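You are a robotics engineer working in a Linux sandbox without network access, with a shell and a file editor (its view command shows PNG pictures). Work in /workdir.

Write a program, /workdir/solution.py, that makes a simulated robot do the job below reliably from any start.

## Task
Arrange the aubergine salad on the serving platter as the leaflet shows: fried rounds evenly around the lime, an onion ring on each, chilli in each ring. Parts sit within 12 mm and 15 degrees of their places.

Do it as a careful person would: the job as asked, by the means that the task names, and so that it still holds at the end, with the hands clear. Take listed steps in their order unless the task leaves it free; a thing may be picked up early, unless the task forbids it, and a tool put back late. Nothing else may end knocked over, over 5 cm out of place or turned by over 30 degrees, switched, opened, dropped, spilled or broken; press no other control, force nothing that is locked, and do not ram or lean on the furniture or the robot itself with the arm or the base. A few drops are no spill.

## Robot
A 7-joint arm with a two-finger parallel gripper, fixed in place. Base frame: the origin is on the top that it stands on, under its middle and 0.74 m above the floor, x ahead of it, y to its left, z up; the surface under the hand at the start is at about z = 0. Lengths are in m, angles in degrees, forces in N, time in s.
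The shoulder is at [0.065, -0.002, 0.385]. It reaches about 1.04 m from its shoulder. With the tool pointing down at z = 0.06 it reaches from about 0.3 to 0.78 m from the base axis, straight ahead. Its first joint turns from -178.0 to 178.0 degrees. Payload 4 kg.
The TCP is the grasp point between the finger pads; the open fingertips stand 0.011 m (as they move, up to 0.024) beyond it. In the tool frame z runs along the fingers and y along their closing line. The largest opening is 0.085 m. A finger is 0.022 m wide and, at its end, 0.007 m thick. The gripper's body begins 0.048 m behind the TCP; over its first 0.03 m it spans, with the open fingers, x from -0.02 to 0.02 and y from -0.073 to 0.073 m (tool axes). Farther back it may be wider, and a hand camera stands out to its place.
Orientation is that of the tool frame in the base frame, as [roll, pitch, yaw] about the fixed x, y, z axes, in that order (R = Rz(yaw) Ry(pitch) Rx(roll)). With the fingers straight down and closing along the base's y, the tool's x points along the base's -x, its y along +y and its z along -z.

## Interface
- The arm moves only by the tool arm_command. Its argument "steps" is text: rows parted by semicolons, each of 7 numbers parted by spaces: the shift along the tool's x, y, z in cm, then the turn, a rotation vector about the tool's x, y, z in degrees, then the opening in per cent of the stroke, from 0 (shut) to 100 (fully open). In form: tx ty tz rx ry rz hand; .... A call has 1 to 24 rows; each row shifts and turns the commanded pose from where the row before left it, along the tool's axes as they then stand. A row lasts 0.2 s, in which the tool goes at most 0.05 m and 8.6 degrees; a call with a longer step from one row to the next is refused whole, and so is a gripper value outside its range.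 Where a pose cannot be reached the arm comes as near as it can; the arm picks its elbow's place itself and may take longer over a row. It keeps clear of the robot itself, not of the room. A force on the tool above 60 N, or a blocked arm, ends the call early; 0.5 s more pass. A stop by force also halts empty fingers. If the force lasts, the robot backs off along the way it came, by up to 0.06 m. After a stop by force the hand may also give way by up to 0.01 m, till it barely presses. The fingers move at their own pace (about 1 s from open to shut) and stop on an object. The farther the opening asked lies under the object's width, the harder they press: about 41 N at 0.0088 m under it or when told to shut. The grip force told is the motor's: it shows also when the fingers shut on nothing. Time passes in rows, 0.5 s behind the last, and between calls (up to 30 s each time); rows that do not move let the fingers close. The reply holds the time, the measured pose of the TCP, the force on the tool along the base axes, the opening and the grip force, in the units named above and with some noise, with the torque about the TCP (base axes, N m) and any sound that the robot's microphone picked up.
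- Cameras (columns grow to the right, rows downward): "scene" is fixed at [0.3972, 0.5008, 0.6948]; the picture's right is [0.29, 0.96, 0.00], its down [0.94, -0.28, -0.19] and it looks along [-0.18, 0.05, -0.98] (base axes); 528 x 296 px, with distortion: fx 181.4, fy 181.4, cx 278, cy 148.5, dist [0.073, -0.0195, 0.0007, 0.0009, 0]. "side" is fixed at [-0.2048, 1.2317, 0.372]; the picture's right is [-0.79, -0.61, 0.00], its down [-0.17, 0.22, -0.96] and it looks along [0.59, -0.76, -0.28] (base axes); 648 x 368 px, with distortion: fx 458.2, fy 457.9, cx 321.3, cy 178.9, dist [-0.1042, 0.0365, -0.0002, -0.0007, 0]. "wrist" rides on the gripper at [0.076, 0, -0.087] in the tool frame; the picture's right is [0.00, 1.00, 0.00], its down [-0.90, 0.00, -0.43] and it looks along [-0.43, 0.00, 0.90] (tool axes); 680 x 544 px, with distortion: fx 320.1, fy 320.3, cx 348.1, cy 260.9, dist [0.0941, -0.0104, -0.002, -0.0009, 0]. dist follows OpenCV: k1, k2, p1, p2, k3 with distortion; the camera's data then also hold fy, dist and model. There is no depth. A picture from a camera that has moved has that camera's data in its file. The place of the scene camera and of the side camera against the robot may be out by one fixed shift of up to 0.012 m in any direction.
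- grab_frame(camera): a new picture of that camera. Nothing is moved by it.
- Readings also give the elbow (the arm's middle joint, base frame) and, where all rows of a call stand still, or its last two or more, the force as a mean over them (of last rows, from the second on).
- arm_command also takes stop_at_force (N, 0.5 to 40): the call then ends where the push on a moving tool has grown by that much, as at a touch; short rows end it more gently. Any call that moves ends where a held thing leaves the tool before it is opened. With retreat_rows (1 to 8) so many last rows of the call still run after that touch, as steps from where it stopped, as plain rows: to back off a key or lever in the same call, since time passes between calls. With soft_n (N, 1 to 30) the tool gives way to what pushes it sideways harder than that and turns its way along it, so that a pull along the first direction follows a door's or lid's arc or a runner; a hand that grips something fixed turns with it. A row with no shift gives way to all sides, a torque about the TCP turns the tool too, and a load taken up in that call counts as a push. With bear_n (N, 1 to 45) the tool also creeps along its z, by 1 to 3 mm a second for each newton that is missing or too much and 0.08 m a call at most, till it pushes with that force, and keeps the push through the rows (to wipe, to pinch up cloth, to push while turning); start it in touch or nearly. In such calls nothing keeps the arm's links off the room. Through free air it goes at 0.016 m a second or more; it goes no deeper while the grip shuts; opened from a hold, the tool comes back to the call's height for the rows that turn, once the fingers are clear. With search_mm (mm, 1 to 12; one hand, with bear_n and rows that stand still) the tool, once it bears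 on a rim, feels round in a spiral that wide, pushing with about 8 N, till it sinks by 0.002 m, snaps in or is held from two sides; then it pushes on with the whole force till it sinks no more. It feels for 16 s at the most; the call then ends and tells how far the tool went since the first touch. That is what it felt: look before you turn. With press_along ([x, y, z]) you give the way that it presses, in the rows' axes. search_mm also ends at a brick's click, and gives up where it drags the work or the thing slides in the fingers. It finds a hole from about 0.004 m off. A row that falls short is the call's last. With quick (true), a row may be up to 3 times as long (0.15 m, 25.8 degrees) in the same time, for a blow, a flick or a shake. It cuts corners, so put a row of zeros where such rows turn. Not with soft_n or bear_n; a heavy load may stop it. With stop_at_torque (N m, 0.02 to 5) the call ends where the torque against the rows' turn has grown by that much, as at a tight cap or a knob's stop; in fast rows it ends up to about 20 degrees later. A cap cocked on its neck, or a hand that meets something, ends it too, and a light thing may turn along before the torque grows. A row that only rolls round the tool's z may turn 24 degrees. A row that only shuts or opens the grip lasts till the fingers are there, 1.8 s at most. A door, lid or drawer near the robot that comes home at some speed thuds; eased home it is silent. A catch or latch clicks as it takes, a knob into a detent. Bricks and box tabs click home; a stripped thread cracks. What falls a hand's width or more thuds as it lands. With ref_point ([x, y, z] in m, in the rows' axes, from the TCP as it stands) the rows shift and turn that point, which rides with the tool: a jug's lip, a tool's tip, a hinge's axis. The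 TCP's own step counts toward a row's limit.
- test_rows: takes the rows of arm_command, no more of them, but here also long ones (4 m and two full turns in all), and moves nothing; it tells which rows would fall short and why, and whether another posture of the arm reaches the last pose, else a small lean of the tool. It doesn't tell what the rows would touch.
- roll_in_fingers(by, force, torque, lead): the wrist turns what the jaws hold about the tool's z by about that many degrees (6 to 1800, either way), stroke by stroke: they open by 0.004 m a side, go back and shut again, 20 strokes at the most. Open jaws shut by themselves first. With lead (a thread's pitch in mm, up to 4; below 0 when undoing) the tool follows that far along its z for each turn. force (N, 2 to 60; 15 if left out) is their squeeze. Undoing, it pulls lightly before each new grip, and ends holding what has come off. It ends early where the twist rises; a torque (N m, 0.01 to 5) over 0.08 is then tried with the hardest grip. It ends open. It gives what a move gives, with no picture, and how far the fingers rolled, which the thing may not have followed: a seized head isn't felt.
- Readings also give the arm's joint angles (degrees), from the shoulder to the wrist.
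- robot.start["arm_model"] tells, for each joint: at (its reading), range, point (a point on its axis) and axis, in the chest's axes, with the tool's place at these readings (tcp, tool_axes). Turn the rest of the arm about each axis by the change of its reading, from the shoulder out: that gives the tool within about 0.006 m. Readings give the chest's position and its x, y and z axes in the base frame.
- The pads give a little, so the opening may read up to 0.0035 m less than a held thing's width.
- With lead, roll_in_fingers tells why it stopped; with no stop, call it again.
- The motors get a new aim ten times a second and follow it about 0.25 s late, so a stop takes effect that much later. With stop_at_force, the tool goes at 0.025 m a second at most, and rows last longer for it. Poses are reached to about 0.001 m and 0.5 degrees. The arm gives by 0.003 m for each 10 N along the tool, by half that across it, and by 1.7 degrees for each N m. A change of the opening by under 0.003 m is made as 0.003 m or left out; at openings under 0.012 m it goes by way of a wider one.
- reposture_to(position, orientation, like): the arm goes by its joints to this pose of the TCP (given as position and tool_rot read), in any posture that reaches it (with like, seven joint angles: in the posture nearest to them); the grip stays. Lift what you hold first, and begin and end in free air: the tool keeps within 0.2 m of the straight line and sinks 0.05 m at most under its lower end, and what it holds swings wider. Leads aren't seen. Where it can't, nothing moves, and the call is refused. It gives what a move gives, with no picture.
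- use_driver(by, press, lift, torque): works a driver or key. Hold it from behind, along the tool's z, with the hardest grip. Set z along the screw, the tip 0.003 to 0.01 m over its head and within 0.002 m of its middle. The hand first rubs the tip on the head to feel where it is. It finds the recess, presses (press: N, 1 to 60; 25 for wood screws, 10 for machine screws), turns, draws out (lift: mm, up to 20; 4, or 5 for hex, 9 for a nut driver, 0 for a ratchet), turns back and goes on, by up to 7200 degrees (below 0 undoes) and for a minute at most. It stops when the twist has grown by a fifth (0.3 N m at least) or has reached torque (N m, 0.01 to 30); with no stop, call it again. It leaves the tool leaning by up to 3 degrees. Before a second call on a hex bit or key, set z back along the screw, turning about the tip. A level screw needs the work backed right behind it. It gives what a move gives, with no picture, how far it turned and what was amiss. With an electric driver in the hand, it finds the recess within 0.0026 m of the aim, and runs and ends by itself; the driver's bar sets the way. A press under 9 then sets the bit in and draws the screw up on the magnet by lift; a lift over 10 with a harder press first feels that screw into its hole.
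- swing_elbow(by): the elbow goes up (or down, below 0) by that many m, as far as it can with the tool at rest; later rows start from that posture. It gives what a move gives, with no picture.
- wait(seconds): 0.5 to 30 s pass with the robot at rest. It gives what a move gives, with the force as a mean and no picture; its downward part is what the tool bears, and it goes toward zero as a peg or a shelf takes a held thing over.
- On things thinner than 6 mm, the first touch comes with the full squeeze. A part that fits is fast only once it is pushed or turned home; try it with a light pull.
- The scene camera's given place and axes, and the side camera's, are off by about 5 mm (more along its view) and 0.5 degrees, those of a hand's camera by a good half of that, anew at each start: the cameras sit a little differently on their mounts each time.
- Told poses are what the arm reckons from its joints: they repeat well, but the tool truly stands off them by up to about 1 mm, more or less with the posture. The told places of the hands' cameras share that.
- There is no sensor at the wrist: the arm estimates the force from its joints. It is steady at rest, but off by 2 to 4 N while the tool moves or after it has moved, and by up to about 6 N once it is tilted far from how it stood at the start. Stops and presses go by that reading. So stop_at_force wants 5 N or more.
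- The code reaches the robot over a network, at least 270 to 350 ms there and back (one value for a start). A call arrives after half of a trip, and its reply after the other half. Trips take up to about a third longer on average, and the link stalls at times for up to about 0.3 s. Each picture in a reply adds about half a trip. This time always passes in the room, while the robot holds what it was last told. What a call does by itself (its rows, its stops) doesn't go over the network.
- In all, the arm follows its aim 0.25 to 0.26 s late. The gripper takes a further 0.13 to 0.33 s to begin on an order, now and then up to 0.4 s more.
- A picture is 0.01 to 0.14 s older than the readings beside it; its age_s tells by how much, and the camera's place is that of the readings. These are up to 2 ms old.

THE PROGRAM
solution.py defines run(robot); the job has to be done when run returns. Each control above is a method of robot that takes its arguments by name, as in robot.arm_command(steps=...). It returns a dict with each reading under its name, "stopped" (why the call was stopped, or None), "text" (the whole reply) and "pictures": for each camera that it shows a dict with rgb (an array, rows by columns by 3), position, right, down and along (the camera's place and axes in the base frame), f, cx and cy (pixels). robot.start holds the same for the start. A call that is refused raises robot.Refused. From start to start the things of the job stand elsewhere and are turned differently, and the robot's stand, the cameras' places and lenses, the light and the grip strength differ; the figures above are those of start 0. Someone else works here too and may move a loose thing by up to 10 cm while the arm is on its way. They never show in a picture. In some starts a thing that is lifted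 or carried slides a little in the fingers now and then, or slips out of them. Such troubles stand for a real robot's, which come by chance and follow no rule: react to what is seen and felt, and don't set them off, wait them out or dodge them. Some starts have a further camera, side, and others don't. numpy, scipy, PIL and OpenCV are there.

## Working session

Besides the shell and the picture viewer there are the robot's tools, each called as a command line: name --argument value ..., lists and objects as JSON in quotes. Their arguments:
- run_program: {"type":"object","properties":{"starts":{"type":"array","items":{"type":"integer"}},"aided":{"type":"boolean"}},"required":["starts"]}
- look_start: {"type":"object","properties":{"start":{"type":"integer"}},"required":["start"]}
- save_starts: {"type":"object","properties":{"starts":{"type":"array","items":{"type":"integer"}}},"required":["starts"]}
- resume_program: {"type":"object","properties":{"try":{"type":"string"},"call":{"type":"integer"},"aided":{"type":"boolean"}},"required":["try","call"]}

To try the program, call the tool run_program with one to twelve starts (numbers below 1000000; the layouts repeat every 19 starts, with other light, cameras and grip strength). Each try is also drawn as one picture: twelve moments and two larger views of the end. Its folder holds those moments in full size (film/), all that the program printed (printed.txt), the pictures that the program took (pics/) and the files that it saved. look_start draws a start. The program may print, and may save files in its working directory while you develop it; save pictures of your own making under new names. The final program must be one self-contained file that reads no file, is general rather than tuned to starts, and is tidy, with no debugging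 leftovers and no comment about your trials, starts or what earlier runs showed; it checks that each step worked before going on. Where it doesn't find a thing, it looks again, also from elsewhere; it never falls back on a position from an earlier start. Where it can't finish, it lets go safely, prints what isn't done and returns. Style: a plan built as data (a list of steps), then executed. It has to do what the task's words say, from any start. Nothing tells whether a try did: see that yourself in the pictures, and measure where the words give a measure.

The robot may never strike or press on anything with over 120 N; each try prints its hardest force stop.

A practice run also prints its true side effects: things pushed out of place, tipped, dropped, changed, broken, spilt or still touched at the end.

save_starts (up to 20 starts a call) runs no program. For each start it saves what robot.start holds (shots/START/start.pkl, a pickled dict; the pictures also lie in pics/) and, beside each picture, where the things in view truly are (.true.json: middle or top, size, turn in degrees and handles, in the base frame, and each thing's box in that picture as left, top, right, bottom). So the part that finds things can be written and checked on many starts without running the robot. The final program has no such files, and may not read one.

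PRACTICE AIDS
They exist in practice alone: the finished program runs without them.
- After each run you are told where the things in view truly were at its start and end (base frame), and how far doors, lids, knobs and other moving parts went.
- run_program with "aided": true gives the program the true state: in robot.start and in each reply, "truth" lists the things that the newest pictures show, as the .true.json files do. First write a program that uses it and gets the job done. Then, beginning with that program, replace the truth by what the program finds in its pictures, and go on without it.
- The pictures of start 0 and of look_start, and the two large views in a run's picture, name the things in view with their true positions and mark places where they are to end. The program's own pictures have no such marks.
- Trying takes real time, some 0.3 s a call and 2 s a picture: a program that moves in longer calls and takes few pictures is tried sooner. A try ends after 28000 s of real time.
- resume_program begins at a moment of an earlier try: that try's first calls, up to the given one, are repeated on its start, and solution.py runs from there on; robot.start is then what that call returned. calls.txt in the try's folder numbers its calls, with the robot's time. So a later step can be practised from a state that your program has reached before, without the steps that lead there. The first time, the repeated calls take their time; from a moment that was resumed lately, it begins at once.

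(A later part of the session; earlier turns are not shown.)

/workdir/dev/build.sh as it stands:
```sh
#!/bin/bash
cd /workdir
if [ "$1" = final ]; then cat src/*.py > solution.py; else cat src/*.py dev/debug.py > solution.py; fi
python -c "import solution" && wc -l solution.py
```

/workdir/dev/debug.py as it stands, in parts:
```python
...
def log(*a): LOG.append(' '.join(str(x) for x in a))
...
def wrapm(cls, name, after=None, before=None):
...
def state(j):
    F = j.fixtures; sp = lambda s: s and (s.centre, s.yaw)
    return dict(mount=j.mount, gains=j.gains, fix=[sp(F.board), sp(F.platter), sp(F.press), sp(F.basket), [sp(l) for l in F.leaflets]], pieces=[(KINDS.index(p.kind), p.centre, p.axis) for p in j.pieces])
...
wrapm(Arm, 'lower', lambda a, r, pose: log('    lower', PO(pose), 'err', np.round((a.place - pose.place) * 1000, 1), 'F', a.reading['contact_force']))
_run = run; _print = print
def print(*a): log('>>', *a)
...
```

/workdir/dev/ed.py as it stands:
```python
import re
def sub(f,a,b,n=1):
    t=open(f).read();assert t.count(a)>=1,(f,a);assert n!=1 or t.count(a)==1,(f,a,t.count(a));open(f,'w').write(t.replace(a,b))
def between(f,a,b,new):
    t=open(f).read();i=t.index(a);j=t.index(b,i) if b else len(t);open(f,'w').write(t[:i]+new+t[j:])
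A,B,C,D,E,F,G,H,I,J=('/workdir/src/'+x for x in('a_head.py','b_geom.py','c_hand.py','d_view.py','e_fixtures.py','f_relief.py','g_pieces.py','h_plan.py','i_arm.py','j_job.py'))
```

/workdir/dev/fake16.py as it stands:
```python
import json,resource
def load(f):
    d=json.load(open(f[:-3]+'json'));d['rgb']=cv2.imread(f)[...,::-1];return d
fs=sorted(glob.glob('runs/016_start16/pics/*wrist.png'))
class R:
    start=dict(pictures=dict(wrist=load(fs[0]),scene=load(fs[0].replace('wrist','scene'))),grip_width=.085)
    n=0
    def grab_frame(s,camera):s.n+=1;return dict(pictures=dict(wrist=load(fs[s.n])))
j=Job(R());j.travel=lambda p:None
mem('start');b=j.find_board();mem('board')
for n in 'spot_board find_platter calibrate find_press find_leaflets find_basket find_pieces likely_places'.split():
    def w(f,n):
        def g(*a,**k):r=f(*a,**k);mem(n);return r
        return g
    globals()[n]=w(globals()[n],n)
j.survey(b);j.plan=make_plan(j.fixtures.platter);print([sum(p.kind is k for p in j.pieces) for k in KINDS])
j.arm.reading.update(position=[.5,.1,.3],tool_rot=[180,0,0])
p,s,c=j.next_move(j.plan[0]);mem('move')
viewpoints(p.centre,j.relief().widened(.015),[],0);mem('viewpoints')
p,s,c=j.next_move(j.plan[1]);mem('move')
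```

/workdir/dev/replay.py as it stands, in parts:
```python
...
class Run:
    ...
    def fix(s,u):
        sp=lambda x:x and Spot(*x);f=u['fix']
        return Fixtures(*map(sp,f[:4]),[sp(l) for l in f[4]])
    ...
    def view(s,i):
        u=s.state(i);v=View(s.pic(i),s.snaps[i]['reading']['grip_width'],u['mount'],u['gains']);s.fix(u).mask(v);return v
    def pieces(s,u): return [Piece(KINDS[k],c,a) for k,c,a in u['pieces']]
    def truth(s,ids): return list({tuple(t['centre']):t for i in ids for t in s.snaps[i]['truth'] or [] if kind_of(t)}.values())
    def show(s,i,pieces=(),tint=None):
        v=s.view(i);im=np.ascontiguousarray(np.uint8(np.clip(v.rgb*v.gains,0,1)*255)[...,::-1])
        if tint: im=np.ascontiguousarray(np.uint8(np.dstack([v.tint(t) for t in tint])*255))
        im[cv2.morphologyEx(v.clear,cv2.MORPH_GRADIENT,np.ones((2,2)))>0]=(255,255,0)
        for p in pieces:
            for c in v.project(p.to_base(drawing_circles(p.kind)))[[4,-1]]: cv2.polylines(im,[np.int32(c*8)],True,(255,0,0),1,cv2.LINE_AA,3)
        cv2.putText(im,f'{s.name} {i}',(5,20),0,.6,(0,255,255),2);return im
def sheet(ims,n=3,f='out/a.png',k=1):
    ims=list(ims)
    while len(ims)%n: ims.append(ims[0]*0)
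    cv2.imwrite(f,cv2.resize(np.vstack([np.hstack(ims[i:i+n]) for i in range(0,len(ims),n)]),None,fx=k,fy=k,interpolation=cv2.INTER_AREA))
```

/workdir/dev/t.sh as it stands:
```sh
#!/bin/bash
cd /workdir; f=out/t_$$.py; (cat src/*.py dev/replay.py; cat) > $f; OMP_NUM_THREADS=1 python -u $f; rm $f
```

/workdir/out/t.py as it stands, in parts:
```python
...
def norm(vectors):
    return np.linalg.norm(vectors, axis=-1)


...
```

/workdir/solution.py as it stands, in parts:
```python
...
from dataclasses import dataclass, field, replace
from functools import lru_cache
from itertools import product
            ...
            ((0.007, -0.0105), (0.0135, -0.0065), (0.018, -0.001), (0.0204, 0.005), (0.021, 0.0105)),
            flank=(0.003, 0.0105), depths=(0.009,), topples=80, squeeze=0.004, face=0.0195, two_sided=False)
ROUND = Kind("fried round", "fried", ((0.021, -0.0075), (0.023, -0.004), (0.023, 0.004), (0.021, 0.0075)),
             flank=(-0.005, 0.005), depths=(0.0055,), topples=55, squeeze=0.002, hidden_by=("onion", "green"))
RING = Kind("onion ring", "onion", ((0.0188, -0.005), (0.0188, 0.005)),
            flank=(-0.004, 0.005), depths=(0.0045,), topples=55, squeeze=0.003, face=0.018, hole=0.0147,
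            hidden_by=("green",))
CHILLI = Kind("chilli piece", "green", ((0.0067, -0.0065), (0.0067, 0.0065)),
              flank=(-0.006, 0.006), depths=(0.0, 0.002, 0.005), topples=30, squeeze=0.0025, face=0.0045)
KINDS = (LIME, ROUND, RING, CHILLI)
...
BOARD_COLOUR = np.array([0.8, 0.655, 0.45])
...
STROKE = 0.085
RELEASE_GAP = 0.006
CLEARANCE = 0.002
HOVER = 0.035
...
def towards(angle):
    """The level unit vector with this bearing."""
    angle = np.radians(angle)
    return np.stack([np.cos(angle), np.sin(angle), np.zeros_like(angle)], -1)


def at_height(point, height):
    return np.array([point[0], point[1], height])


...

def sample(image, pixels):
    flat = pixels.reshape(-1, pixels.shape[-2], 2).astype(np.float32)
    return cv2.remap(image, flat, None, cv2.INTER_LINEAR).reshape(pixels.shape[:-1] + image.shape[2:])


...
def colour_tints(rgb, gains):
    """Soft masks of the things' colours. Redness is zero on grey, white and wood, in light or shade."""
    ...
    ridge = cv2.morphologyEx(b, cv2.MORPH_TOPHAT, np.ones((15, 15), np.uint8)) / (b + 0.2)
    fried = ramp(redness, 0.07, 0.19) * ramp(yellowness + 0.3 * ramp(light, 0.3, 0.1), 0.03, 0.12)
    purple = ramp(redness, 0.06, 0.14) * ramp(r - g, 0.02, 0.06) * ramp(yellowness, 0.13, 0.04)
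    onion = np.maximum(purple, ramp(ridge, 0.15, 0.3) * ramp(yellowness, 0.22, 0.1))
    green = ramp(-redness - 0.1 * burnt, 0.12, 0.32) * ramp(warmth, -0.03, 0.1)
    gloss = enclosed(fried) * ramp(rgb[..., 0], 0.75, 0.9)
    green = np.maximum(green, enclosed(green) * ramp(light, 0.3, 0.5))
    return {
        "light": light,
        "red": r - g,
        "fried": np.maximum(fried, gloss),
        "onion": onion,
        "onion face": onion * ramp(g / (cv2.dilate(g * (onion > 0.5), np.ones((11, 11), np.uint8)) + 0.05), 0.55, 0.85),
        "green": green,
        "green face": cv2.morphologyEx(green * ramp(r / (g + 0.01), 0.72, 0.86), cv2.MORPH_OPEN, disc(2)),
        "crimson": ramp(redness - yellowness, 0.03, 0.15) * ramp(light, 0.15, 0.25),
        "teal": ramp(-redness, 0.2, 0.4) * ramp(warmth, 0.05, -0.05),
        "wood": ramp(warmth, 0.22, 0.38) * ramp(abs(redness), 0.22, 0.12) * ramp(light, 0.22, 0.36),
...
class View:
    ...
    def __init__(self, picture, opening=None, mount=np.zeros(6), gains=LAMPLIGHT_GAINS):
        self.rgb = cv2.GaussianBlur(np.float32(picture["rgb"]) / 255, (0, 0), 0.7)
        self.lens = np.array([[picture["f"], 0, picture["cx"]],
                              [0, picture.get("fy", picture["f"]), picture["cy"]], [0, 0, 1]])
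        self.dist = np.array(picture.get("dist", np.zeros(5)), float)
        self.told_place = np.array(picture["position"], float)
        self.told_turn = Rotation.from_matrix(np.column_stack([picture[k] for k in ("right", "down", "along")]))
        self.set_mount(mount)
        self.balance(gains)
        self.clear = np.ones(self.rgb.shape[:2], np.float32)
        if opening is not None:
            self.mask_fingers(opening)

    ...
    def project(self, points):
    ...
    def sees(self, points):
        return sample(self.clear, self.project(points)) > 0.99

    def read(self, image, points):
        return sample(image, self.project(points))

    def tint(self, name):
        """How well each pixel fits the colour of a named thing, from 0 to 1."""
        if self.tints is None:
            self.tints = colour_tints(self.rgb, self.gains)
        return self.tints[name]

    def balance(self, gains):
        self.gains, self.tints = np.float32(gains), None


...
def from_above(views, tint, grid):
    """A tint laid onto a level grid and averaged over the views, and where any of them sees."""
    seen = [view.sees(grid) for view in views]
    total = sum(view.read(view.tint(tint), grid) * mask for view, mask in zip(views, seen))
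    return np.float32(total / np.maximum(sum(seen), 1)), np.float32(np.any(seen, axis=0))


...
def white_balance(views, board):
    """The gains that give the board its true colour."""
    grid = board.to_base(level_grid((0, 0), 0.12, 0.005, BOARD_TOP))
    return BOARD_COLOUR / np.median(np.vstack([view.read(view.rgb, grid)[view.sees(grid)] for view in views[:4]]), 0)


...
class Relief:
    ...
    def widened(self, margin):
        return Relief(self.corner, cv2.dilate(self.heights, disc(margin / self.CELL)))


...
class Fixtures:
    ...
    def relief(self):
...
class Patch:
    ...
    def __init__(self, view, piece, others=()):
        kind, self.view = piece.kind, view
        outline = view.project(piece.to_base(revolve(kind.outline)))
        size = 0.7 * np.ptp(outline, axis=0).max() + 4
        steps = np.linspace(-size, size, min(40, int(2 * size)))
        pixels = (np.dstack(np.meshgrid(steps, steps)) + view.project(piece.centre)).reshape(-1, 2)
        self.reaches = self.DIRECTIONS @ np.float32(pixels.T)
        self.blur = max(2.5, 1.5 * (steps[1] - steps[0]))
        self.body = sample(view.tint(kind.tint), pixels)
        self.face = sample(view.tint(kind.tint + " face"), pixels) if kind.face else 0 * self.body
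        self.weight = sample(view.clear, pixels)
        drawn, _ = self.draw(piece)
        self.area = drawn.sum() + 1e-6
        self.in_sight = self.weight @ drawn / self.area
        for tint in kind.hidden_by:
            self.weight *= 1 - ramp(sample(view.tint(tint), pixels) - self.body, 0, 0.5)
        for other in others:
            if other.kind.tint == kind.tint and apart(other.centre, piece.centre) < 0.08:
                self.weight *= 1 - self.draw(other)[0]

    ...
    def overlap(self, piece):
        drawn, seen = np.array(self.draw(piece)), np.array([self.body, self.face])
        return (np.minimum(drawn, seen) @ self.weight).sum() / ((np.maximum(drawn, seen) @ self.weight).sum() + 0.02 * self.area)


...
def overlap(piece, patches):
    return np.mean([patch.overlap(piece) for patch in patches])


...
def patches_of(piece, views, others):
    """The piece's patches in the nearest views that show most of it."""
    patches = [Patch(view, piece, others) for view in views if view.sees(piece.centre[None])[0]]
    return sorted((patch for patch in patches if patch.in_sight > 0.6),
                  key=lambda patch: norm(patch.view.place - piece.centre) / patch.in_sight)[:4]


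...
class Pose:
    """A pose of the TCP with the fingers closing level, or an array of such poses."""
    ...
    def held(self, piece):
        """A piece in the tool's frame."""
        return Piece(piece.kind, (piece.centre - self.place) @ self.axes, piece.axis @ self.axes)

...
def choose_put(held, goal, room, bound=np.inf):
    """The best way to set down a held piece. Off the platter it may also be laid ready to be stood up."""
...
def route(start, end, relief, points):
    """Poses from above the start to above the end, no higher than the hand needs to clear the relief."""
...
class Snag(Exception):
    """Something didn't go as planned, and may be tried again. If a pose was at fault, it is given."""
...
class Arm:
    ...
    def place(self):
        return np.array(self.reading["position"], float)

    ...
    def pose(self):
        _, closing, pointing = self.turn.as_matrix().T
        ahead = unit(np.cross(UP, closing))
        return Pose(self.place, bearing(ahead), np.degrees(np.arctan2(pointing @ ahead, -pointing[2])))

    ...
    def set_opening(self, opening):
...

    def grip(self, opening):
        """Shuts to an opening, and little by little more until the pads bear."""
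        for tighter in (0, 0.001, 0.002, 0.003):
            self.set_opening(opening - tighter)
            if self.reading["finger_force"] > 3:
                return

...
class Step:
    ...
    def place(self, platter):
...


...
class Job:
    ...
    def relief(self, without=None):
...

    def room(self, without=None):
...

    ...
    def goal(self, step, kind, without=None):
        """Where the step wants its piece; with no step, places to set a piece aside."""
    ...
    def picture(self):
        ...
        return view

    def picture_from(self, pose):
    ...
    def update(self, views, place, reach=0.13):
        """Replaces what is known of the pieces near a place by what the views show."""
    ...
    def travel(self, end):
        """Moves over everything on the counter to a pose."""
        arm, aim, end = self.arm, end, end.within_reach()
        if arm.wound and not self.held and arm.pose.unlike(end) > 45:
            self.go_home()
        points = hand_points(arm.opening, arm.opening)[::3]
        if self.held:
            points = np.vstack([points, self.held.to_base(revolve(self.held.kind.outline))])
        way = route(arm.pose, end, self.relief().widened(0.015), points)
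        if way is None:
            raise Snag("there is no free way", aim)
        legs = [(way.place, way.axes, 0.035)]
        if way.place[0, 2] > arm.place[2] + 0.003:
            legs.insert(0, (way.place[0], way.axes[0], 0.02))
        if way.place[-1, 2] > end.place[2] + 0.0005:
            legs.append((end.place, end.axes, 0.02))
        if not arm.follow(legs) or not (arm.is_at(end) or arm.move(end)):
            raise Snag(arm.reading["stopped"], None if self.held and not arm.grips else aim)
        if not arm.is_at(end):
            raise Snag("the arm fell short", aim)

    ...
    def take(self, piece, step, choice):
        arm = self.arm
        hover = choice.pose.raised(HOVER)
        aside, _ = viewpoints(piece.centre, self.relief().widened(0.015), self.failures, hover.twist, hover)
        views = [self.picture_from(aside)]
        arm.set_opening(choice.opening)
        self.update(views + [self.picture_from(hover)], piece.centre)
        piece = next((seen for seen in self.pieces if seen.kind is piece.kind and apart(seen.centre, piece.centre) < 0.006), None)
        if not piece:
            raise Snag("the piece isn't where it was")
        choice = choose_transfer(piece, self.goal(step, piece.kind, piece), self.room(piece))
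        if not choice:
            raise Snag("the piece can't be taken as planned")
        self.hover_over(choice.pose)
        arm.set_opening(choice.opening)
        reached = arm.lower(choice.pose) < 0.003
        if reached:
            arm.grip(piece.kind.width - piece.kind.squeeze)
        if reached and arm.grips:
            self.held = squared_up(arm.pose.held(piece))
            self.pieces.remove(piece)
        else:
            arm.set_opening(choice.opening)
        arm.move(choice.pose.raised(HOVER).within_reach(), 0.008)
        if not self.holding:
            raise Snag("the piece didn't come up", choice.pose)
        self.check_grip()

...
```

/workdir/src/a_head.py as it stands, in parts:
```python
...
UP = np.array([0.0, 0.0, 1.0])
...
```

View /workdir/out/a.png

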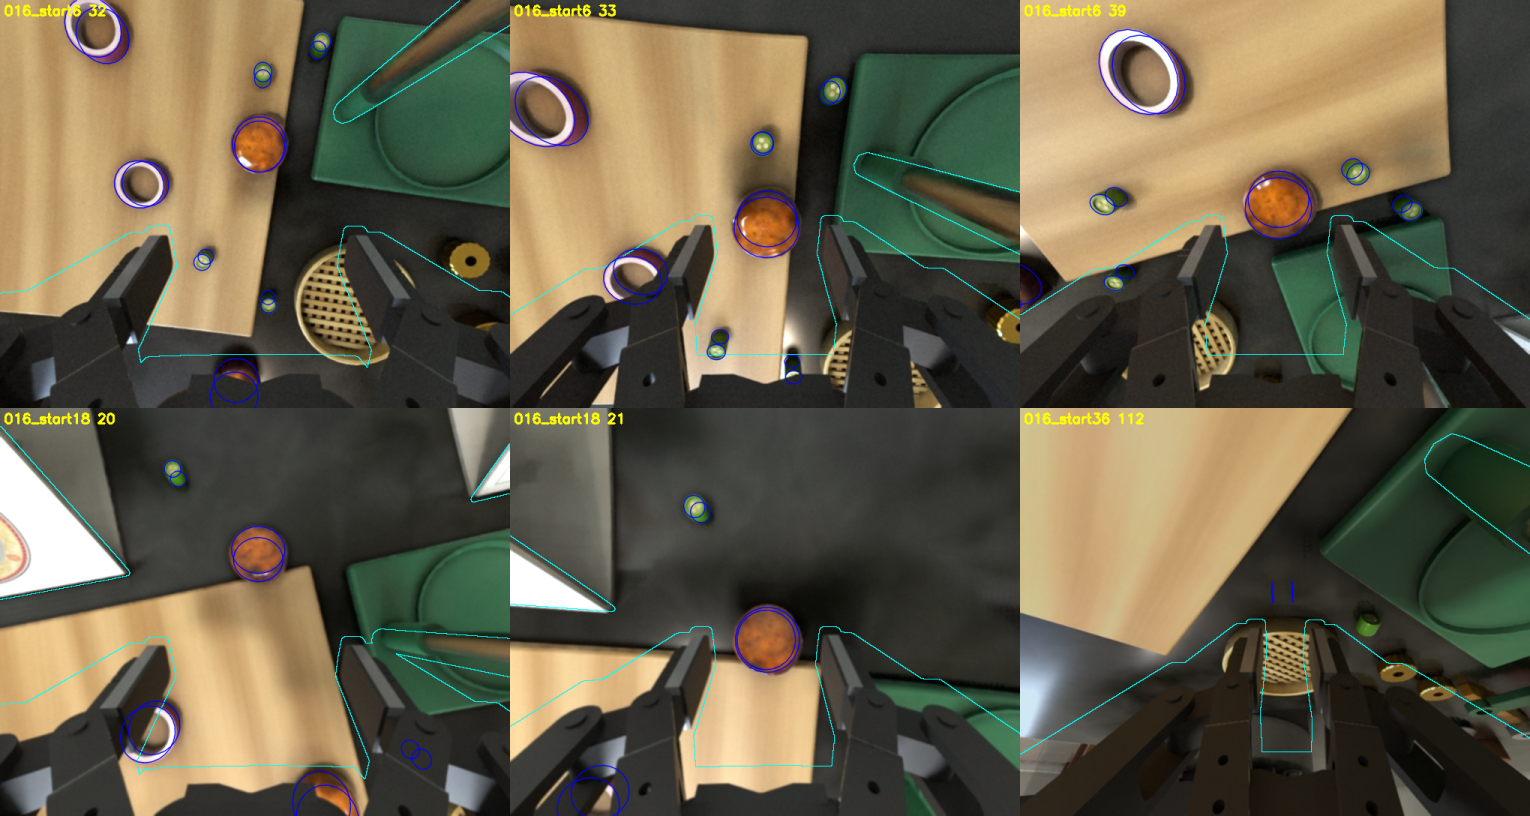

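```bash
cd /workdir && python - <<'P'
exec(open('/workdir/dev/ed.py').read())
sub(A,"squeeze=0.004,","squeeze=0.0045,");sub(A,"squeeze=0.002,","squeeze=0.0022,");sub(A,"squeeze=0.003,","squeeze=0.0035,");sub(A,"squeeze=0.0025,","squeeze=0.003,")
sub(I,'''        for tighter in (0, 0.001, 0.002, 0.003):
            self.set_opening(opening - tighter)
            if self.reading["finger_force"] > 3:''','''        for tighter in np.arange(0, 0.004, 0.0007):
            self.set_opening(opening - tighter)
            if self.reading["finger_force"] > GRIP_FORCE and not self.reading["stopped"]:''')
sub(A,"RELEASE_GAP =","GRIP_FORCE = 4.5\nRELEASE_GAP =")
# ---- smaller views
sub(D,'''        self.rgb = cv2.GaussianBlur(np.float32(picture["rgb"]) / 255, (0, 0), 0.7)
''','''        self.rgb, self.gains = np.ascontiguousarray(picture["rgb"], np.uint8), np.float32(gains)
''')
sub(D,"        self.balance(gains)\n","")
sub(D,"np.ones(self.rgb.shape[:2], np.float32)","np.full(self.rgb.shape[:2], 255, np.uint8)")
between(D,"    def read(self",None,'''    def read(self, tint, points):
        return sample(self.tints[tint], self.project(points))

    @cached_property
    def tints(self):
        rgb = cv2.GaussianBlur(np.float32(self.rgb) / 255, (0, 0), 0.7)
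        return {name: np.uint8(255 * np.clip(tint, 0, 1)) for name, tint in colour_tints(rgb, self.gains).items()}
''')
sub(D,'''def sample(image, pixels):
''','''def sample(image, pixels):
    """An 8-bit image's values at some pixels, from 0 to 1."""
''')
sub(D,"image.shape[2:])\n","image.shape[2:]) / np.float32(255)\n")
sub(D,'"light": light,','"light": 0.75 * light,');sub(D,'"red": r - g,','"red": r - g + 0.5,')
sub(A,"import lru_cache","import cached_property, lru_cache")
sub(E,"view.read(view.tint(tint),","view.read(tint,",2)
sub(E,"    return BOARD_COLOUR / np.median(np.vstack([view.read(view.rgb, grid)[view.sees(grid)] for view in views[:4]]), 0)",
"    colours = [sample(view.rgb, view.project(grid))[view.sees(grid)] for view in views[:4]]\n    return BOARD_COLOUR / np.median(np.vstack(colours), 0)")
sub(G,"view.tint(kind.tint)","view.tints[kind.tint]");sub(G,'view.tint(kind.tint + " face")','view.tints[kind.tint + " face"]');sub(G,"view.tint(tint)","view.tints[tint]")
# ---- job
sub(J,'''        way = route(arm.pose, end, self.relief().widened(0.015), points)
''','''        relief = self.relief()
        way = route(arm.pose, end, relief.widened(0.015), points) or route(arm.pose, end, relief.widened(0.005), points)
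''')
sub(J,'''        self.update(views + [self.picture_from(hover)], piece.centre)
''','''        views.append(self.picture_from(hover))
        self.update(views, piece.centre)
''')
sub(J,"        if not piece:\n            raise Snag(\"the piece isn't","        if not piece or any(patch.overlap(piece) < 0.2 for patch in patches_of(piece, views[1:], ())):\n            raise Snag(\"the piece isn't")
Dg='/workdir/dev/debug.py'
sub(Dg,"_run = run;","wrapm(Arm, 'set_opening', lambda a, r, o: a.reading['finger_force'] > .6 and log('    held grip', round(o * 1000, 1), a.reading['grip_width'], a.reading['finger_force']))\n_run = run;")
R='/workdir/dev/replay.py'
sub(R,"np.clip(v.rgb*v.gains,0,1)*255","np.clip(v.rgb*v.gains,0,255)");sub(R,"np.dstack([v.tint(t) for t in tint])*255","np.dstack([v.tints[t] for t in tint])")
P
cat > dev/induce.py <<'P'

# ======== induced drops over the platter (tests of the recovery only)
_put = Job.put; DROPS = {}
def put(self, step):
    if not DROPS:
        DROPS['rng'] = np.random.default_rng(int(abs(self.robot.start['position'][0]) * 1e4)); g = DROPS['rng']
        DROPS['at'] = {int(g.integers(3, 6)), int(g.integers(8, 11)), int(g.integers(11, 14)), int(g.integers(14, 16))} | ({0} if g.random() < .4 else set())
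    g = DROPS['rng']
    if step and self.plan.index(step) in DROPS['at']:
        DROPS['at'].discard(self.plan.index(step))
        c = choose_put(self.held, self.goal(step, self.held.kind), self.room())
        if c:
            to = self.fixtures.platter.centre + np.sqrt(g.random()) * .075 * towards(g.random() * 360)
            self.travel(Pose(at_height(c.pose.place + to - step.place(self.fixtures.platter), c.pose.place[2] + HOVER), c.pose.heading, c.pose.lean))
            o = self.arm.opening; self.arm.set_opening(o + .012); self.arm.set_opening(o)
            raise Snag('DROP ' + self.held.kind.name)
    return _put(self, step)
Job.put = put
P
dev/t.sh < dev/fake16.py | tail -5; dev/build.sh; cat dev/induce.py >> solution.py
```

```text
find_pieces 262 MB 198 20.0
[1, 5, 5, 5]
move 298 MB 212 21.2
viewpoints 298 MB 224 21.4
move 298 MB 212 24.2
1651 solution.py
```

run_program --starts '[19,20,21,22,26,29,30,35]' --aided true

```text
start 19: the program ran to its end; ended at 3191 s after 1511 calls; force stops 0; side effects: none; picture: runs/017_start19/film.png
truly, at the start (base frame, m): serving platter middle [0.27, 0.749, 0.011], turned -85.0 degrees; lime half middle [0.481, 0.43, 0.011], turned -180.0 degrees; fried aubergine round middle [0.118, 0.574, 0.013], turned -178.0 degrees; red onion ring middle [0.388, 0.365, 0.017], turned 69.0 degrees; green chilli piece middle [0.086, 0.507, 0.007], turned -174.0 degrees; fried aubergine round middle [0.239, 0.473, 0.019], turned 36.0 degrees; red onion ring middle [0.315, 0.495, 0.017], turned 0.0 degrees; green chilli piece middle [0.259, 0.359, 0.019], turned 126.0 degrees; fried aubergine round middle [0.19, 0.556, 0.019], turned -24.0 degrees; red onion ring middle [0.385, 0.495, 0.017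], turned 0.0 degrees; green chilli piece middle [0.242, 0.414, 0.019], turned -77.0 degrees; fried aubergine round middle [0.162, 0.481, 0.019], turned -71.0 degrees; red onion ring middle [0.321, 0.344, 0.017], turned 154.0 degrees; green chilli piece middle [0.108, 0.38, 0.007], turned -104.0 degrees; fried aubergine round middle [0.11, 0.299, 0.007], turned -178.0 degrees; red onion ring middle [0.306, 0.428, 0.017], turned 105.0 degrees
truly, at the end (base frame, m): serving platter middle [0.27, 0.749, 0.011], turned -85.0 degrees; lime half middle [0.269, 0.748, 0.017], turned 170.0 degrees; fried aubergine round middle [0.32, 0.483, 0.019], turned -145.0 degrees; red onion ring middle [0.36, 0.402, 0.017], turned 75.0 degrees; green chilli piece middle [0.282, 0.807, 0.027], turned -179.0 degrees; fried aubergine round middle [0.328, 0.754, 0.013], turned 17.0 degrees; red onion ring middle [0.328, 0.754, 0.026], turned 6.0 degrees; green chilli piece middle [0.32, 0.484, 0.033], turned -46.0 degrees; fried aubergine round middle [0.282, 0.804, 0.013], turned -26.0 degrees; red onion ring middle [0.283, 0.806, 0.026], turned 18.0 degrees; green chilli piece middle [0.325, 0.754, 0.027], turned -76.0 degrees; fried aubergine round middle [0.222, 0.78, 0.013], turned -50.0 degrees; red onion ring middle [0.23, 0.473, 0.017], turned -176.0 degrees; green chilli piece middle [0.108, 0.38, 0.007], turned -104.0 degrees; fried aubergine round middle [0.29, 0.697, 0.013], turned 150.0 degrees; red onion ring middle [0.221, 0.781, 0.026], turned 122.0 degrees
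>> Trying again: DROP fried round.
>> Trying again: the piece didn't come up.
>> Trying again: DROP onion ring.
>> Trying again: DROP chilli piece.
>> Stopping: too many moves have failed. Not done: fried round at 306 degrees, onion ring at 18 degrees, onion ring at 306 degrees, chilli piece at 234 degrees, chilli piece at 18 degrees, chilli piec
END robot time 3190.6 cpu 464 pics 504

start 20: the program ran to its end; ended at 1652 s after 719 calls; force stops 0; side effects: none; picture: runs/017_start20/film.png
truly, at the start (base frame, m): serving platter middle [0.34, 0.8, 0.011], turned -90.0 degrees; lime half middle [0.406, 0.405, 0.023], turned 98.0 degrees; fried aubergine round middle [0.181, 0.627, 0.016], turned -63.0 degrees; red onion ring middle [0.309, 0.476, 0.017], turned 162.0 degrees; green chilli piece middle [0.046, 0.512, 0.007], turned 8.0 degrees; fried aubergine round middle [0.303, 0.389, 0.019], turned 176.0 degrees; red onion ring middle [0.256, 0.59, 0.017], turned -162.0 degrees; green chilli piece middle [0.077, 0.491, 0.007], turned 7.0 degrees; fried aubergine round middle [0.36, 0.617, 0.019], turned 66.0 degrees; red onion ring middle [0.564, 0.455, 0.005], turned 15.0 degrees; green chilli piece middle [0.42, 0.513, 0.019], turned -143.0 degrees; fried aubergine round middle [0.449, 0.616, 0.019], turned -134.0 degrees; red onion ring middle [0.12, 0.319, 0.005], turned 44.0 degrees; green chilli piece middle [0.145, 0.384, 0.007], turned 125.0 degrees; fried aubergine round middle [0.135, 0.544, 0.007], turned 107.0 degrees; red onion ring middle [0.209, 0.412, 0.017], turned 95.0 degrees
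truly, at the end (base frame, m): serving platter middle [0.34, 0.8, 0.011], turned -90.0 degrees; lime half middle [0.34, 0.801, 0.017], turned -171.0 degrees; fried aubergine round middle [0.295, 0.769, 0.013], turned -38.0 degrees; red onion ring middle [0.25, 0.462, 0.017], turned 179.0 degrees; green chilli piece middle [0.328, 0.839, 0.013], turned 39.0 degrees; fried aubergine round middle [0.36, 0.748, 0.013], turned -156.0 degrees; red onion ring middle [0.34, 0.413, 0.017], turned -180.0 degrees; green chilli piece middle [0.077, 0.491, 0.007], turned 7.0 degrees; fried aubergine round middle [0.397, 0.8, 0.013], turned 49.0 degrees; red onion ring middle [0.397, 0.8, 0.026], turned 38.0 degrees; green chilli piece middle [0.328, 0.504, 0.019], turned -113.0 degrees; fried aubergine round middle [0.229, 0.542, 0.019], turned -129.0 degrees; red onion ring middle [0.295, 0.769, 0.026], turned 18.0 degrees; green chilli piece middle [0.145, 0.384, 0.007], turned 125.0 degrees; fried aubergine round middle [0.295, 0.832, 0.013], turned 138.0 degrees; red onion ring middle [0.358, 0.747, 0.026], turned 95.0 degrees
>> Trying again: the piece isn't where it was.
>> Trying again: DROP fried round.
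>> Trying again: DROP onion ring.
>> Trying again: the piece didn't come up.
>> Trying again: the piece didn't come up.
>> Trying again: DROP chilli piece.
>> Stopping: not every piece can be found. Not done: fried round at 162 degrees, onion ring at 162 degrees, onion ring at 234 degrees, chilli piece at 162 degrees, chilli piece at 90 degrees, chilli p
END robot time 1651.8 cpu 356 pics 261

start 21: the program ran to its end; ended at 1018 s after 427 calls; force stops 0; side effects: none; picture: runs/017_start21/film.png
truly, at the start (base frame, m): serving platter middle [0.761, 0.367, 0.011], turned -135.0 degrees; lime half middle [0.622, -0.042, 0.011], turned -64.0 degrees; fried aubergine round middle [0.556, 0.308, 0.019], turned -45.0 degrees; red onion ring middle [0.419, 0.293, 0.005], turned -123.0 degrees; green chilli piece middle [0.595, 0.276, 0.019], turned -34.0 degrees; fried aubergine round middle [0.512, 0.356, 0.007], turned -122.0 degrees; red onion ring middle [0.712, -0.02, 0.005], turned -121.0 degrees; green chilli piece middle [0.54, 0.083, 0.019], turned -62.0 degrees; fried aubergine round middle [0.685, 0.19, 0.019], turned -159.0 degrees; red onion ring middle [0.563, 0.216, 0.017], turned 29.0 degrees; green chilli piece middle [0.665, 0.03, 0.007], turned 8.0 degrees; fried aubergine round middle [0.588, 0.151, 0.019], turned 140.0 degrees; red onion ring middle [0.462, 0.197, 0.017], turned 118.0 degrees; green chilli piece middle [0.518, 0.146, 0.019], turned 21.0 degrees; fried aubergine round middle [0.509, 0.262, 0.019], turned -121.0 degrees; red onion ring middle [0.403, 0.115, 0.012], turned 174.0 degrees
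truly, at the end (base frame, m): serving platter middle [0.761, 0.367, 0.011], turned -135.0 degrees; lime half middle [0.76, 0.369, 0.017], turned -48.0 degrees; fried aubergine round middle [0.753, 0.424, 0.013], turned 5.0 degrees; red onion ring middle [0.753, 0.424, 0.026], turned -131.0 degrees; green chilli piece middle [0.595, 0.276, 0.019], turned -34.0 degrees; fried aubergine round middle [0.735, 0.32, 0.013], turned -46.0 degrees; red onion ring middle [0.71, 0.377, 0.026], turned -110.0 degrees; green chilli piece middle [0.54, 0.083, 0.019], turned -62.0 degrees; fried aubergine round middle [0.813, 0.393, 0.013], turned -148.0 degrees; red onion ring middle [0.813, 0.393, 0.026], turned 32.0 degrees; green chilli piece middle [0.665, 0.03, 0.007], turned 8.0 degrees; fried aubergine round middle [0.802, 0.327, 0.013], turned 128.0 degrees; red onion ring middle [0.803, 0.327, 0.026], turned 116.0 degrees; green chilli piece middle [0.518, 0.146, 0.019], turned 21.0 degrees; fried aubergine round middle [0.711, 0.377, 0.013], turned -177.0 degrees; red onion ring middle [0.713, 0.37, 0.036], turned 145.0 degrees
>> Trying again: DROP lime half.
>> Trying again: DROP fried round.
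>> Trying again: DROP onion ring.
>> Stopping: not every piece can be found. Not done: onion ring at 18 degrees, chilli piece at 162 degrees, chilli piece at 234 degrees, chilli piece at 90 degrees, chilli piece at 306 degrees, chilli
END robot time 1017.7 cpu 241 pics 163

start 22: the program ran to its end; ended at 753 s after 292 calls; force stops 0; side effects: none; picture: runs/017_start22/film.png
truly, at the start (base frame, m): serving platter middle [0.77, 0.299, 0.011], turned -141.0 degrees; lime half middle [0.565, -0.015, 0.023], turned -64.0 degrees; fried aubergine round middle [0.361, 0.171, 0.007], turned -46.0 degrees; red onion ring middle [0.654, 0.056, 0.017], turned 157.0 degrees; green chilli piece middle [0.637, 0.121, 0.019], turned -97.0 degrees; fried aubergine round middle [0.418, 0.236, 0.007], turned -63.0 degrees; red onion ring middle [0.47, 0.134, 0.017], turned -103.0 degrees; green chilli piece middle [0.625, -0.077, 0.007], turned -152.0 degrees; fried aubergine round middle [0.329, 0.111, 0.009], turned 46.0 degrees; red onion ring middle [0.597, 0.195, 0.017], turned 33.0 degrees; green chilli piece middle [0.397, 0.145, 0.007], turned 47.0 degrees; fried aubergine round middle [0.512, 0.321, 0.007], turned 65.0 degrees; red onion ring middle [0.484, 0.051, 0.017], turned -24.0 degrees; green chilli piece middle [0.67, 0.135, 0.019], turned 177.0 degrees; fried aubergine round middle [0.509, 0.191, 0.019], turned -121.0 degrees; red onion ring middle [0.561, 0.139, 0.017], turned -44.0 degrees
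truly, at the end (base frame, m): serving platter middle [0.77, 0.299, 0.011], turned -141.0 degrees; lime half middle [0.77, 0.3, 0.017], turned -40.0 degrees; fried aubergine round middle [0.717, 0.314, 0.013], turned -50.0 degrees; red onion ring middle [0.654, 0.056, 0.017], turned 157.0 degrees; green chilli piece middle [0.637, 0.121, 0.019], turned -97.0 degrees; fried aubergine round middle [0.807, 0.255, 0.013], turned -99.0 degrees; red onion ring middle [0.47, 0.134, 0.017], turned -103.0 degrees; green chilli piece middle [0.625, -0.077, 0.007], turned -152.0 degrees; fried aubergine round middle [0.764, 0.35, 0.028], turned 5.0 degrees; red onion ring middle [0.597, 0.195, 0.017], turned 33.0 degrees; green chilli piece middle [0.397, 0.145, 0.007], turned 47.0 degrees; fried aubergine round middle [0.824, 0.32, 0.013], turned 53.0 degrees; red onion ring middle [0.484, 0.051, 0.017], turned -24.0 degrees; green chilli piece middle [0.67, 0.135, 0.019], turned 177.0 degrees; fried aubergine round middle [0.768, 0.357, 0.013], turned -99.0 degrees; red onion ring middle [0.561, 0.139, 0.017], turned -44.0 degrees
>> Trying again: DROP fried round.
>> Stopping: not every piece can be found. Not done: fried round at 18 degrees, onion ring at 162 degrees, onion ring at 234 degrees, onion ring at 90 degrees, onion ring at 306 degrees, onion ring at
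END robot time 752.7 cpu 195 pics 119

start 26: the program ran to its end; ended at 1315 s after 618 calls; force stops 0; side effects: none; picture: runs/017_start26/film.png
truly, at the start (base frame, m): serving platter middle [0.817, 0.333, 0.011], turned 138.0 degrees; lime half middle [0.631, -0.051, 0.015], turned -34.0 degrees; fried aubergine round middle [0.448, 0.101, 0.019], turned 124.0 degrees; red onion ring middle [0.655, 0.097, 0.017], turned -13.0 degrees; green chilli piece middle [0.537, 0.073, 0.019], turned -103.0 degrees; fried aubergine round middle [0.653, 0.251, 0.019], turned 34.0 degrees; red onion ring middle [0.457, 0.272, 0.005], turned -46.0 degrees; fried aubergine round middle [0.69, 0.174, 0.019], turned 97.0 degrees; red onion ring middle [0.607, 0.299, 0.017], turned -107.0 degrees; green chilli piece middle [0.659, 0.398, 0.007], turned -114.0 degrees; fried aubergine round middle [0.74, 0.125, 0.019], turned 168.0 degrees; red onion ring middle [0.374, 0.069, 0.009], turned 79.0 degrees; green chilli piece middle [0.448, 0.019, 0.007], turned 70.0 degrees; fried aubergine round middle [0.384, 0.186, 0.007], turned 118.0 degrees; red onion ring middle [0.595, 0.147, 0.017], turned -3.0 degrees
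truly, at the end (base frame, m): serving platter middle [0.817, 0.333, 0.011], turned 138.0 degrees; lime half middle [0.816, 0.335, 0.017], turned 37.0 degrees; fried aubergine round middle [0.765, 0.356, 0.013], turned 115.0 degrees; red onion ring middle [0.873, 0.346, 0.026], turned 0.0 degrees; green chilli piece middle [0.766, 0.358, 0.027], turned -75.0 degrees; fried aubergine round middle [0.848, 0.284, 0.013], turned 3.0 degrees; red onion ring middle [0.766, 0.357, 0.026], turned -55.0 degrees; fried aubergine round middle [0.823, 0.39, 0.013], turned 117.0 degrees; red onion ring middle [0.823, 0.39, 0.026], turned -110.0 degrees; green chilli piece middle [0.873, 0.346, 0.027], turned -115.0 degrees; fried aubergine round middle [0.872, 0.346, 0.013], turned -179.0 degrees; red onion ring middle [0.78, 0.291, 0.026], turned 75.0 degrees; green chilli piece middle [0.779, 0.294, 0.027], turned -146.0 degrees; fried aubergine round middle [0.779, 0.292, 0.013], turned 129.0 degrees; red onion ring middle [0.848, 0.283, 0.026], turned 4.0 degrees; cane mat middle [0.375, 0.043, 0.008], turned -45.0 degrees
>> Trying again: DROP lime half.
>> Trying again: DROP fried round.
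>> Trying again: DROP onion ring.
>> Trying again: the piece didn't come up.
>> Trying again: the piece didn't come up.
>> Trying again: the piece didn't come up.
>> Trying again: the piece didn't come up.
>> Trying again: DROP chilli piece.
>> Trying again: the piece isn't where it was.
>> Trying again: DROP chilli piece.
>> The salad is arranged.
END robot time 1314.7 cpu 234 pics 195

start 29: the program ran to its end; ended at 1151 s after 479 calls; force stops 0; side effects: none; picture: runs/017_start29/film.png
truly, at the start (base frame, m): serving platter middle [0.851, 0.366, 0.011], turned -131.0 degrees; lime half middle [0.635, 0.02, 0.023], turned -45.0 degrees; fried aubergine round middle [0.706, 0.249, 0.019], turned -87.0 degrees; red onion ring middle [0.358, 0.183, 0.009], turned 48.0 degrees; green chilli piece middle [0.559, 0.07, 0.019], turned -41.0 degrees; fried aubergine round middle [0.658, 0.171, 0.019], turned 44.0 degrees; red onion ring middle [0.523, 0.115, 0.017], turned 97.0 degrees; green chilli piece middle [0.665, 0.103, 0.019], turned 179.0 degrees; fried aubergine round middle [0.57, 0.251, 0.019], turned -158.0 degrees; red onion ring middle [0.708, 0.125, 0.017], turned -64.0 degrees; green chilli piece middle [0.805, 0.151, 0.019], turned 139.0 degrees; fried aubergine round middle [0.689, -0.049, 0.007], turned -172.0 degrees; red onion ring middle [0.558, 0.467, 0.005], turned 179.0 degrees; green chilli piece middle [0.449, 0.089, 0.007], turned -99.0 degrees; fried aubergine round middle [0.64, 0.412, 0.007], turned -107.0 degrees; red onion ring middle [0.708, 0.036, 0.014], turned -138.0 degrees
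truly, at the end (base frame, m): serving platter middle [0.851, 0.366, 0.011], turned -131.0 degrees; lime half middle [0.856, 0.369, 0.017], turned 50.0 degrees; fried aubergine round middle [0.895, 0.33, 0.013], turned -102.0 degrees; red onion ring middle [0.855, 0.336, 0.024], turned 140.0 degrees; green chilli piece middle [0.559, 0.07, 0.019], turned -41.0 degrees; fried aubergine round middle [0.839, 0.421, 0.013], turned 89.0 degrees; red onion ring middle [0.83, 0.312, 0.026], turned 103.0 degrees; green chilli piece middle [0.665, 0.103, 0.019], turned 179.0 degrees; fried aubergine round middle [0.795, 0.373, 0.013], turned -175.0 degrees; red onion ring middle [0.897, 0.329, 0.026], turned -61.0 degrees; green chilli piece middle [0.805, 0.151, 0.019], turned 139.0 degrees; fried aubergine round middle [0.83, 0.313, 0.013], turned -127.0 degrees; red onion ring middle [0.839, 0.422, 0.026], turned 167.0 degrees; green chilli piece middle [0.449, 0.089, 0.007], turned -99.0 degrees; fried aubergine round middle [0.9, 0.395, 0.013], turned -119.0 degrees; red onion ring middle [0.901, 0.395, 0.026], turned -66.0 degrees
>> Trying again: DROP fried round.
>> Trying again: the piece didn't come up.
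>> Trying again: the piece didn't come up.
>> Trying again: the piece didn't come up.
>> Trying again: DROP onion ring.
>> Stopping: not every piece can be found. Not done: onion ring at 306 degrees, chilli piece at 162 degrees, chilli piece at 90 degrees, chilli piece at 234 degrees, chilli piece at 18 degrees, chilli
END robot time 1151.2 cpu 267 pics 174

start 30: the program ran to its end; ended at 2620 s after 1198 calls; force stops 0; side effects: none; picture: runs/017_start30/film.png
truly, at the start (base frame, m): serving platter middle [0.839, 0.481, 0.011], turned -67.0 degrees; lime half middle [0.634, 0.053, 0.023], turned 47.0 degrees; fried aubergine round middle [0.438, 0.203, 0.007], turned 78.0 degrees; red onion ring middle [0.472, 0.117, 0.009], turned -50.0 degrees; green chilli piece middle [0.809, -0.017, 0.007], turned 142.0 degrees; fried aubergine round middle [0.711, 0.294, 0.019], turned 26.0 degrees; red onion ring middle [0.752, 0.147, 0.017], turned -131.0 degrees; green chilli piece middle [0.492, 0.176, 0.007], turned -115.0 degrees; fried aubergine round middle [0.504, 0.305, 0.007], turned -108.0 degrees; red onion ring middle [0.724, -0.015, 0.005], turned -176.0 degrees; green chilli piece middle [0.588, 0.39, 0.007], turned -46.0 degrees; fried aubergine round middle [0.744, 0.228, 0.019], turned -138.0 degrees; red onion ring middle [0.539, 0.2, 0.017], turned 79.0 degrees; green chilli piece middle [0.631, 0.145, 0.019], turned 107.0 degrees; fried aubergine round middle [0.615, 0.297, 0.019], turned -121.0 degrees; red onion ring middle [0.605, 0.183, 0.017], turned -51.0 degrees
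truly, at the end (base frame, m): serving platter middle [0.839, 0.481, 0.011], turned -67.0 degrees; lime half middle [0.839, 0.481, 0.017], turned 171.0 degrees; fried aubergine round middle [0.808, 0.433, 0.013], turned 50.0 degrees; red onion ring middle [0.792, 0.535, 0.012], turned 45.0 degrees; green chilli piece middle [0.809, -0.017, 0.007], turned 142.0 degrees; fried aubergine round middle [0.881, 0.436, 0.013], turned 20.0 degrees; red onion ring middle [0.893, 0.503, 0.026], turned -113.0 degrees; green chilli piece middle [0.492, 0.176, 0.007], turned -115.0 degrees; fried aubergine round middle [0.834, 0.537, 0.013], turned -90.0 degrees; red onion ring middle [0.532, 0.207, 0.017], turned -158.0 degrees; green chilli piece middle [0.588, 0.39, 0.007], turned -46.0 degrees; fried aubergine round middle [0.589, 0.264, 0.019], turned -160.0 degrees; red onion ring middle [0.881, 0.435, 0.026], turned 84.0 degrees; green chilli piece middle [0.631, 0.145, 0.019], turned 107.0 degrees; fried aubergine round middle [0.891, 0.502, 0.013], turned -117.0 degrees; red onion ring middle [0.575, 0.151, 0.017], turned -47.0 degrees
g again: the piece can't be taken as planned.
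>> Trying again: the piece can't be taken as planned.
>> Trying again: the piece can't be taken as planned.
>> Trying again: the piece can't be taken as planned.
>> Trying again: the piece can't be taken as planned.
>> Trying again: the piece can't be taken as planned.
>> Trying again: the piece can't be taken as planned.
>> Trying again: the piece can't be taken as planned.
>> Trying again: the arm fell short.
>> Stopping: too many moves have failed. Not done: fried round at 234 degrees, onion ring at 162 degrees, onion ring at 234 degrees, onion ring at 306 degrees, chilli piece at 90 degrees, chilli piece
END robot time 2619.7 cpu 580 pics 467

start 35: the program ran to its end; ended at 1463 s after 602 calls; force stops 0; side effects: none; picture: runs/017_start35/film.png
truly, at the start (base frame, m): serving platter middle [0.795, 0.418, 0.011], turned 134.0 degrees; lime half middle [0.6, 0.055, 0.023], turned -45.0 degrees; fried aubergine round middle [0.521, 0.397, 0.007], turned -103.0 degrees; red onion ring middle [0.612, 0.133, 0.017], turned 128.0 degrees; green chilli piece middle [0.352, 0.353, 0.007], turned 6.0 degrees; fried aubergine round middle [0.637, 0.206, 0.019], turned -76.0 degrees; red onion ring middle [0.446, 0.176, 0.017], turned 156.0 degrees; green chilli piece middle [0.564, 0.148, 0.019], turned -101.0 degrees; fried aubergine round middle [0.453, 0.302, 0.007], turned 33.0 degrees; red onion ring middle [0.709, 0.251, 0.017], turned -95.0 degrees; green chilli piece middle [0.594, 0.341, 0.019], turned 23.0 degrees; fried aubergine round middle [0.605, 0.278, 0.019], turned -122.0 degrees; red onion ring middle [0.522, 0.247, 0.017], turned -134.0 degrees; green chilli piece middle [0.334, 0.19, 0.011], turned -161.0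 degrees; fried aubergine round middle [0.65, 0.008, 0.007], turned 154.0 degrees; red onion ring middle [0.424, 0.375, 0.005], turned 99.0 degrees
truly, at the end (base frame, m): serving platter middle [0.795, 0.418, 0.011], turned 134.0 degrees; lime half middle [0.796, 0.421, 0.017], turned 9.0 degrees; fried aubergine round middle [0.851, 0.426, 0.013], turned -117.0 degrees; red onion ring middle [0.82, 0.366, 0.026], turned 139.0 degrees; green chilli piece middle [0.806, 0.474, 0.027], turned -5.0 degrees; fried aubergine round middle [0.819, 0.367, 0.013], turned -111.0 degrees; red onion ring middle [0.754, 0.38, 0.026], turned 161.0 degrees; green chilli piece middle [0.852, 0.426, 0.027], turned -82.0 degrees; fried aubergine round middle [0.754, 0.381, 0.013], turned 94.0 degrees; red onion ring middle [0.853, 0.426, 0.026], turned -86.0 degrees; green chilli piece middle [0.793, 0.421, 0.034], turned 28.0 degrees; fried aubergine round middle [0.806, 0.474, 0.013], turned -105.0 degrees; red onion ring middle [0.806, 0.473, 0.026], turned -123.0 degrees; green chilli piece middle [0.822, 0.365, 0.027], turned 167.0 degrees; fried aubergine round middle [0.744, 0.445, 0.013], turned 139.0 degrees; red onion ring middle [0.745, 0.447, 0.026], turned 95.0 degrees
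>> Trying again: DROP fried round.
>> Trying again: the piece isn't where it was.
>> Trying again: DROP onion ring.
>> Trying again: DROP chilli piece.
>> Trying again: stopped in row 11: the held thing left the tool; the commanded pose is now the measured one.
>> Stopping: not every piece can be found. Not done: chilli piece at 90 degrees.
END robot time 1463.1 cpu 315 pics 222
```

```bash
cd /workdir && cat >> dev/replay.py <<'P'
def crop(r,i,pieces,c,R=.1,n=380,tint=None):
    im=r.show(i,pieces,tint);v=r.view(i);p=v.project(c);s=v.lens[0,0]*R/norm(c-v.place)
    M=np.array([[n/2/s,0,n/2-p[0]*n/2/s],[0,n/2/s,n/2-p[1]*n/2/s]]);o=cv2.warpAffine(im,M,(n,n),flags=cv2.INTER_CUBIC);cv2.putText(o,f'{r.name[4:]} p{i}',(3,15),0,.5,(0,0,255),2);return o
P
for s in 19 20 29 30; do echo == $s; k=$([ $s -lt 25 ] && echo chilli || echo onion); grep -v 'held\|lower' runs/017_start$s/log.txt | grep -m1 -A9 "DROP $k" | sed -E 's/\[[ 0-9.]+\]\[[ 0-9.]+\]//g; s/, /,/g' | cut -c1-210; done
```

```text
== 19
>> Trying again: DROP chilli piece.
    u37 [109,110] gone chilli[2,344,27]t0 new chilli[2,346,29]t35 chilli[-21,254,13]t0
    u38 [111,112] gone chilli[2,346,29]t35 new chilli[2,344,27]t0
[356 t797] chilli piece at 234 degrees: onion[10,235,26]t0 ASIDE cost 2.0 lean 5 tw 10 z 47.4
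[387 t868] onion ring at 18 degrees: onion[-54,250,26]t0 ASIDE cost 1.9 lean 10 tw -32 z 48.1
[418 t935] onion ring at 18 degrees: fried[-52,250,14]t0 ASIDE cost 2.4 lean 5 tw -42 z 31.2
[449 t999] fried round at 306 degrees: fried[10,236,14]t0 ASIDE cost 2.6 lean 5 tw 41 z 31.2
[480 t1063] fried round at 18 degrees: chilli[-21,253,13]t0 ASIDE cost 2.1 lean 5 tw 0 z 34.0
[503 t1111] fried round at 18 degrees: fried[0,-60,20]t0 direct cost 1.8 lean 5 tw 0 z 37.2
[522 t1152] fried round at 306 degrees: chilli[40,21,34]t0 ASIDE cost 2.1 lean 10 tw 0 z 55.7
== 20
>> Trying again: DROP chilli piece.
    u51 [141,142] gone new chilli[-1,327,13]t0
[448 t945] chilli piece at 90 degrees: onion[-35,320,26]t0 ASIDE cost 2.9 lean 30 tw 12 z 48.9
[479 t1008] onion ring at 234 degrees: onion[28,341,26]t0 ASIDE cost 3.3 lean 40 tw 0 z 48.1
[510 t1073] onion ring at 162 degrees: chilli[28,342,27]t0 ASIDE cost 3.4 lean 40 tw 0 z 49.4
[533 t1120] onion ring at 162 degrees: fried[29,342,14]t0 ASIDE cost 5.0 lean 40 tw 13 z 35.8
[565 t1185] fried round at 162 degrees: None ASIDE cost inf 
SURVEY u71 pics..196 [1,5,5,5] platter r 0.848 ['chilli[-185,-51,8]t90']
[581 t1219] fried round at 162 degrees: None ASIDE cost inf 
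    HOME [-20,29,-83,121,34,48,2]
== 29
>> Trying again: DROP onion ring.
    u34 [96,97] gone fried[28,356,14]t0 new fried[29,360,15]t0
    u35 [98,99] gone fried[29,360,15]t0 new fried[28,356,14]t0
SURVEY u36 pics..107 [1,5,4,5] platter r 0.872 []
[347 t757] onion ring at 306 degrees: None ASIDE cost inf 
SURVEY u38 pics..117 [1,5,4,5] platter r 0.873 []
[363 t790] onion ring at 306 degrees: None ASIDE cost inf 
SURVEY u39 pics..125 [1,5,4,5] platter r 0.872 []
[379 t837] onion ring at 306 degrees: None ASIDE cost inf 
SURVEY u40 pics..133 [1,5,4,5] platter r 0.873 []
== 30
>> Trying again: DROP onion ring.
    u52 [135,136] gone new onion[-163,324,18]t17
    u53 [137,138] gone onion[-163,324,18]t17 new onion[-161,323,23]t0
[401 t902] onion ring at 306 degrees: onion[-161,323,23]t0 direct cost 3.9 lean 40 tw 26 z 47.4
>> Trying again: the piece didn't come up.
    u55 [141,142] gone onion[-162,323,23]t0 new onion[-160,325,17]t16
    u56 [143,144] gone onion[-160,325,17]t16 new onion[-158,324,22]t0
[424 t946] onion ring at 306 degrees: onion[-158,324,22]t0 direct cost 6.3 lean 40 tw 13 z 46.4
    u57 [145,146] gone onion[-158,324,22]t0 new onion[-160,325,18]t14
>> Trying again: the piece can't be taken as planned.
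```

```bash
cd /workdir && dev/t.sh <<'P'
ims=[]
for s,i in((19,112),(20,188),(21,-1),(22,-1),(29,99),(30,138),(30,140),(35,-1)):
    r=Run(f'017_start{s}');i%=len(r.snaps);u=r.state(i)
    ims.append(crop(r,i,[] if s!=30 else r.pieces(u),r.fix(u).platter.centre+.02*UP,.13 if s==30 else .1))
    print(s,[(t['name'][:9],t['centre'],t['tilt']) for t in r.truth([i]) if t['tilt']>5])
sheet(ims,4)
P
```

```text
19 [('green chi', [0.259, 0.716, 0.013], 180)]
20 [('green chi', [0.328, 0.839, 0.013], 180)]
21 [('green chi', [0.665, 0.03, 0.007], 180)]
22 [('green chi', [0.397, 0.145, 0.007], 90)]
29 [('red onion', [0.855, 0.336, 0.024], 90)]
30 [('red onion', [0.78, 0.545, 0.017], 160)]
30 [('red onion', [0.78, 0.545, 0.017], 160)]
35 []
```

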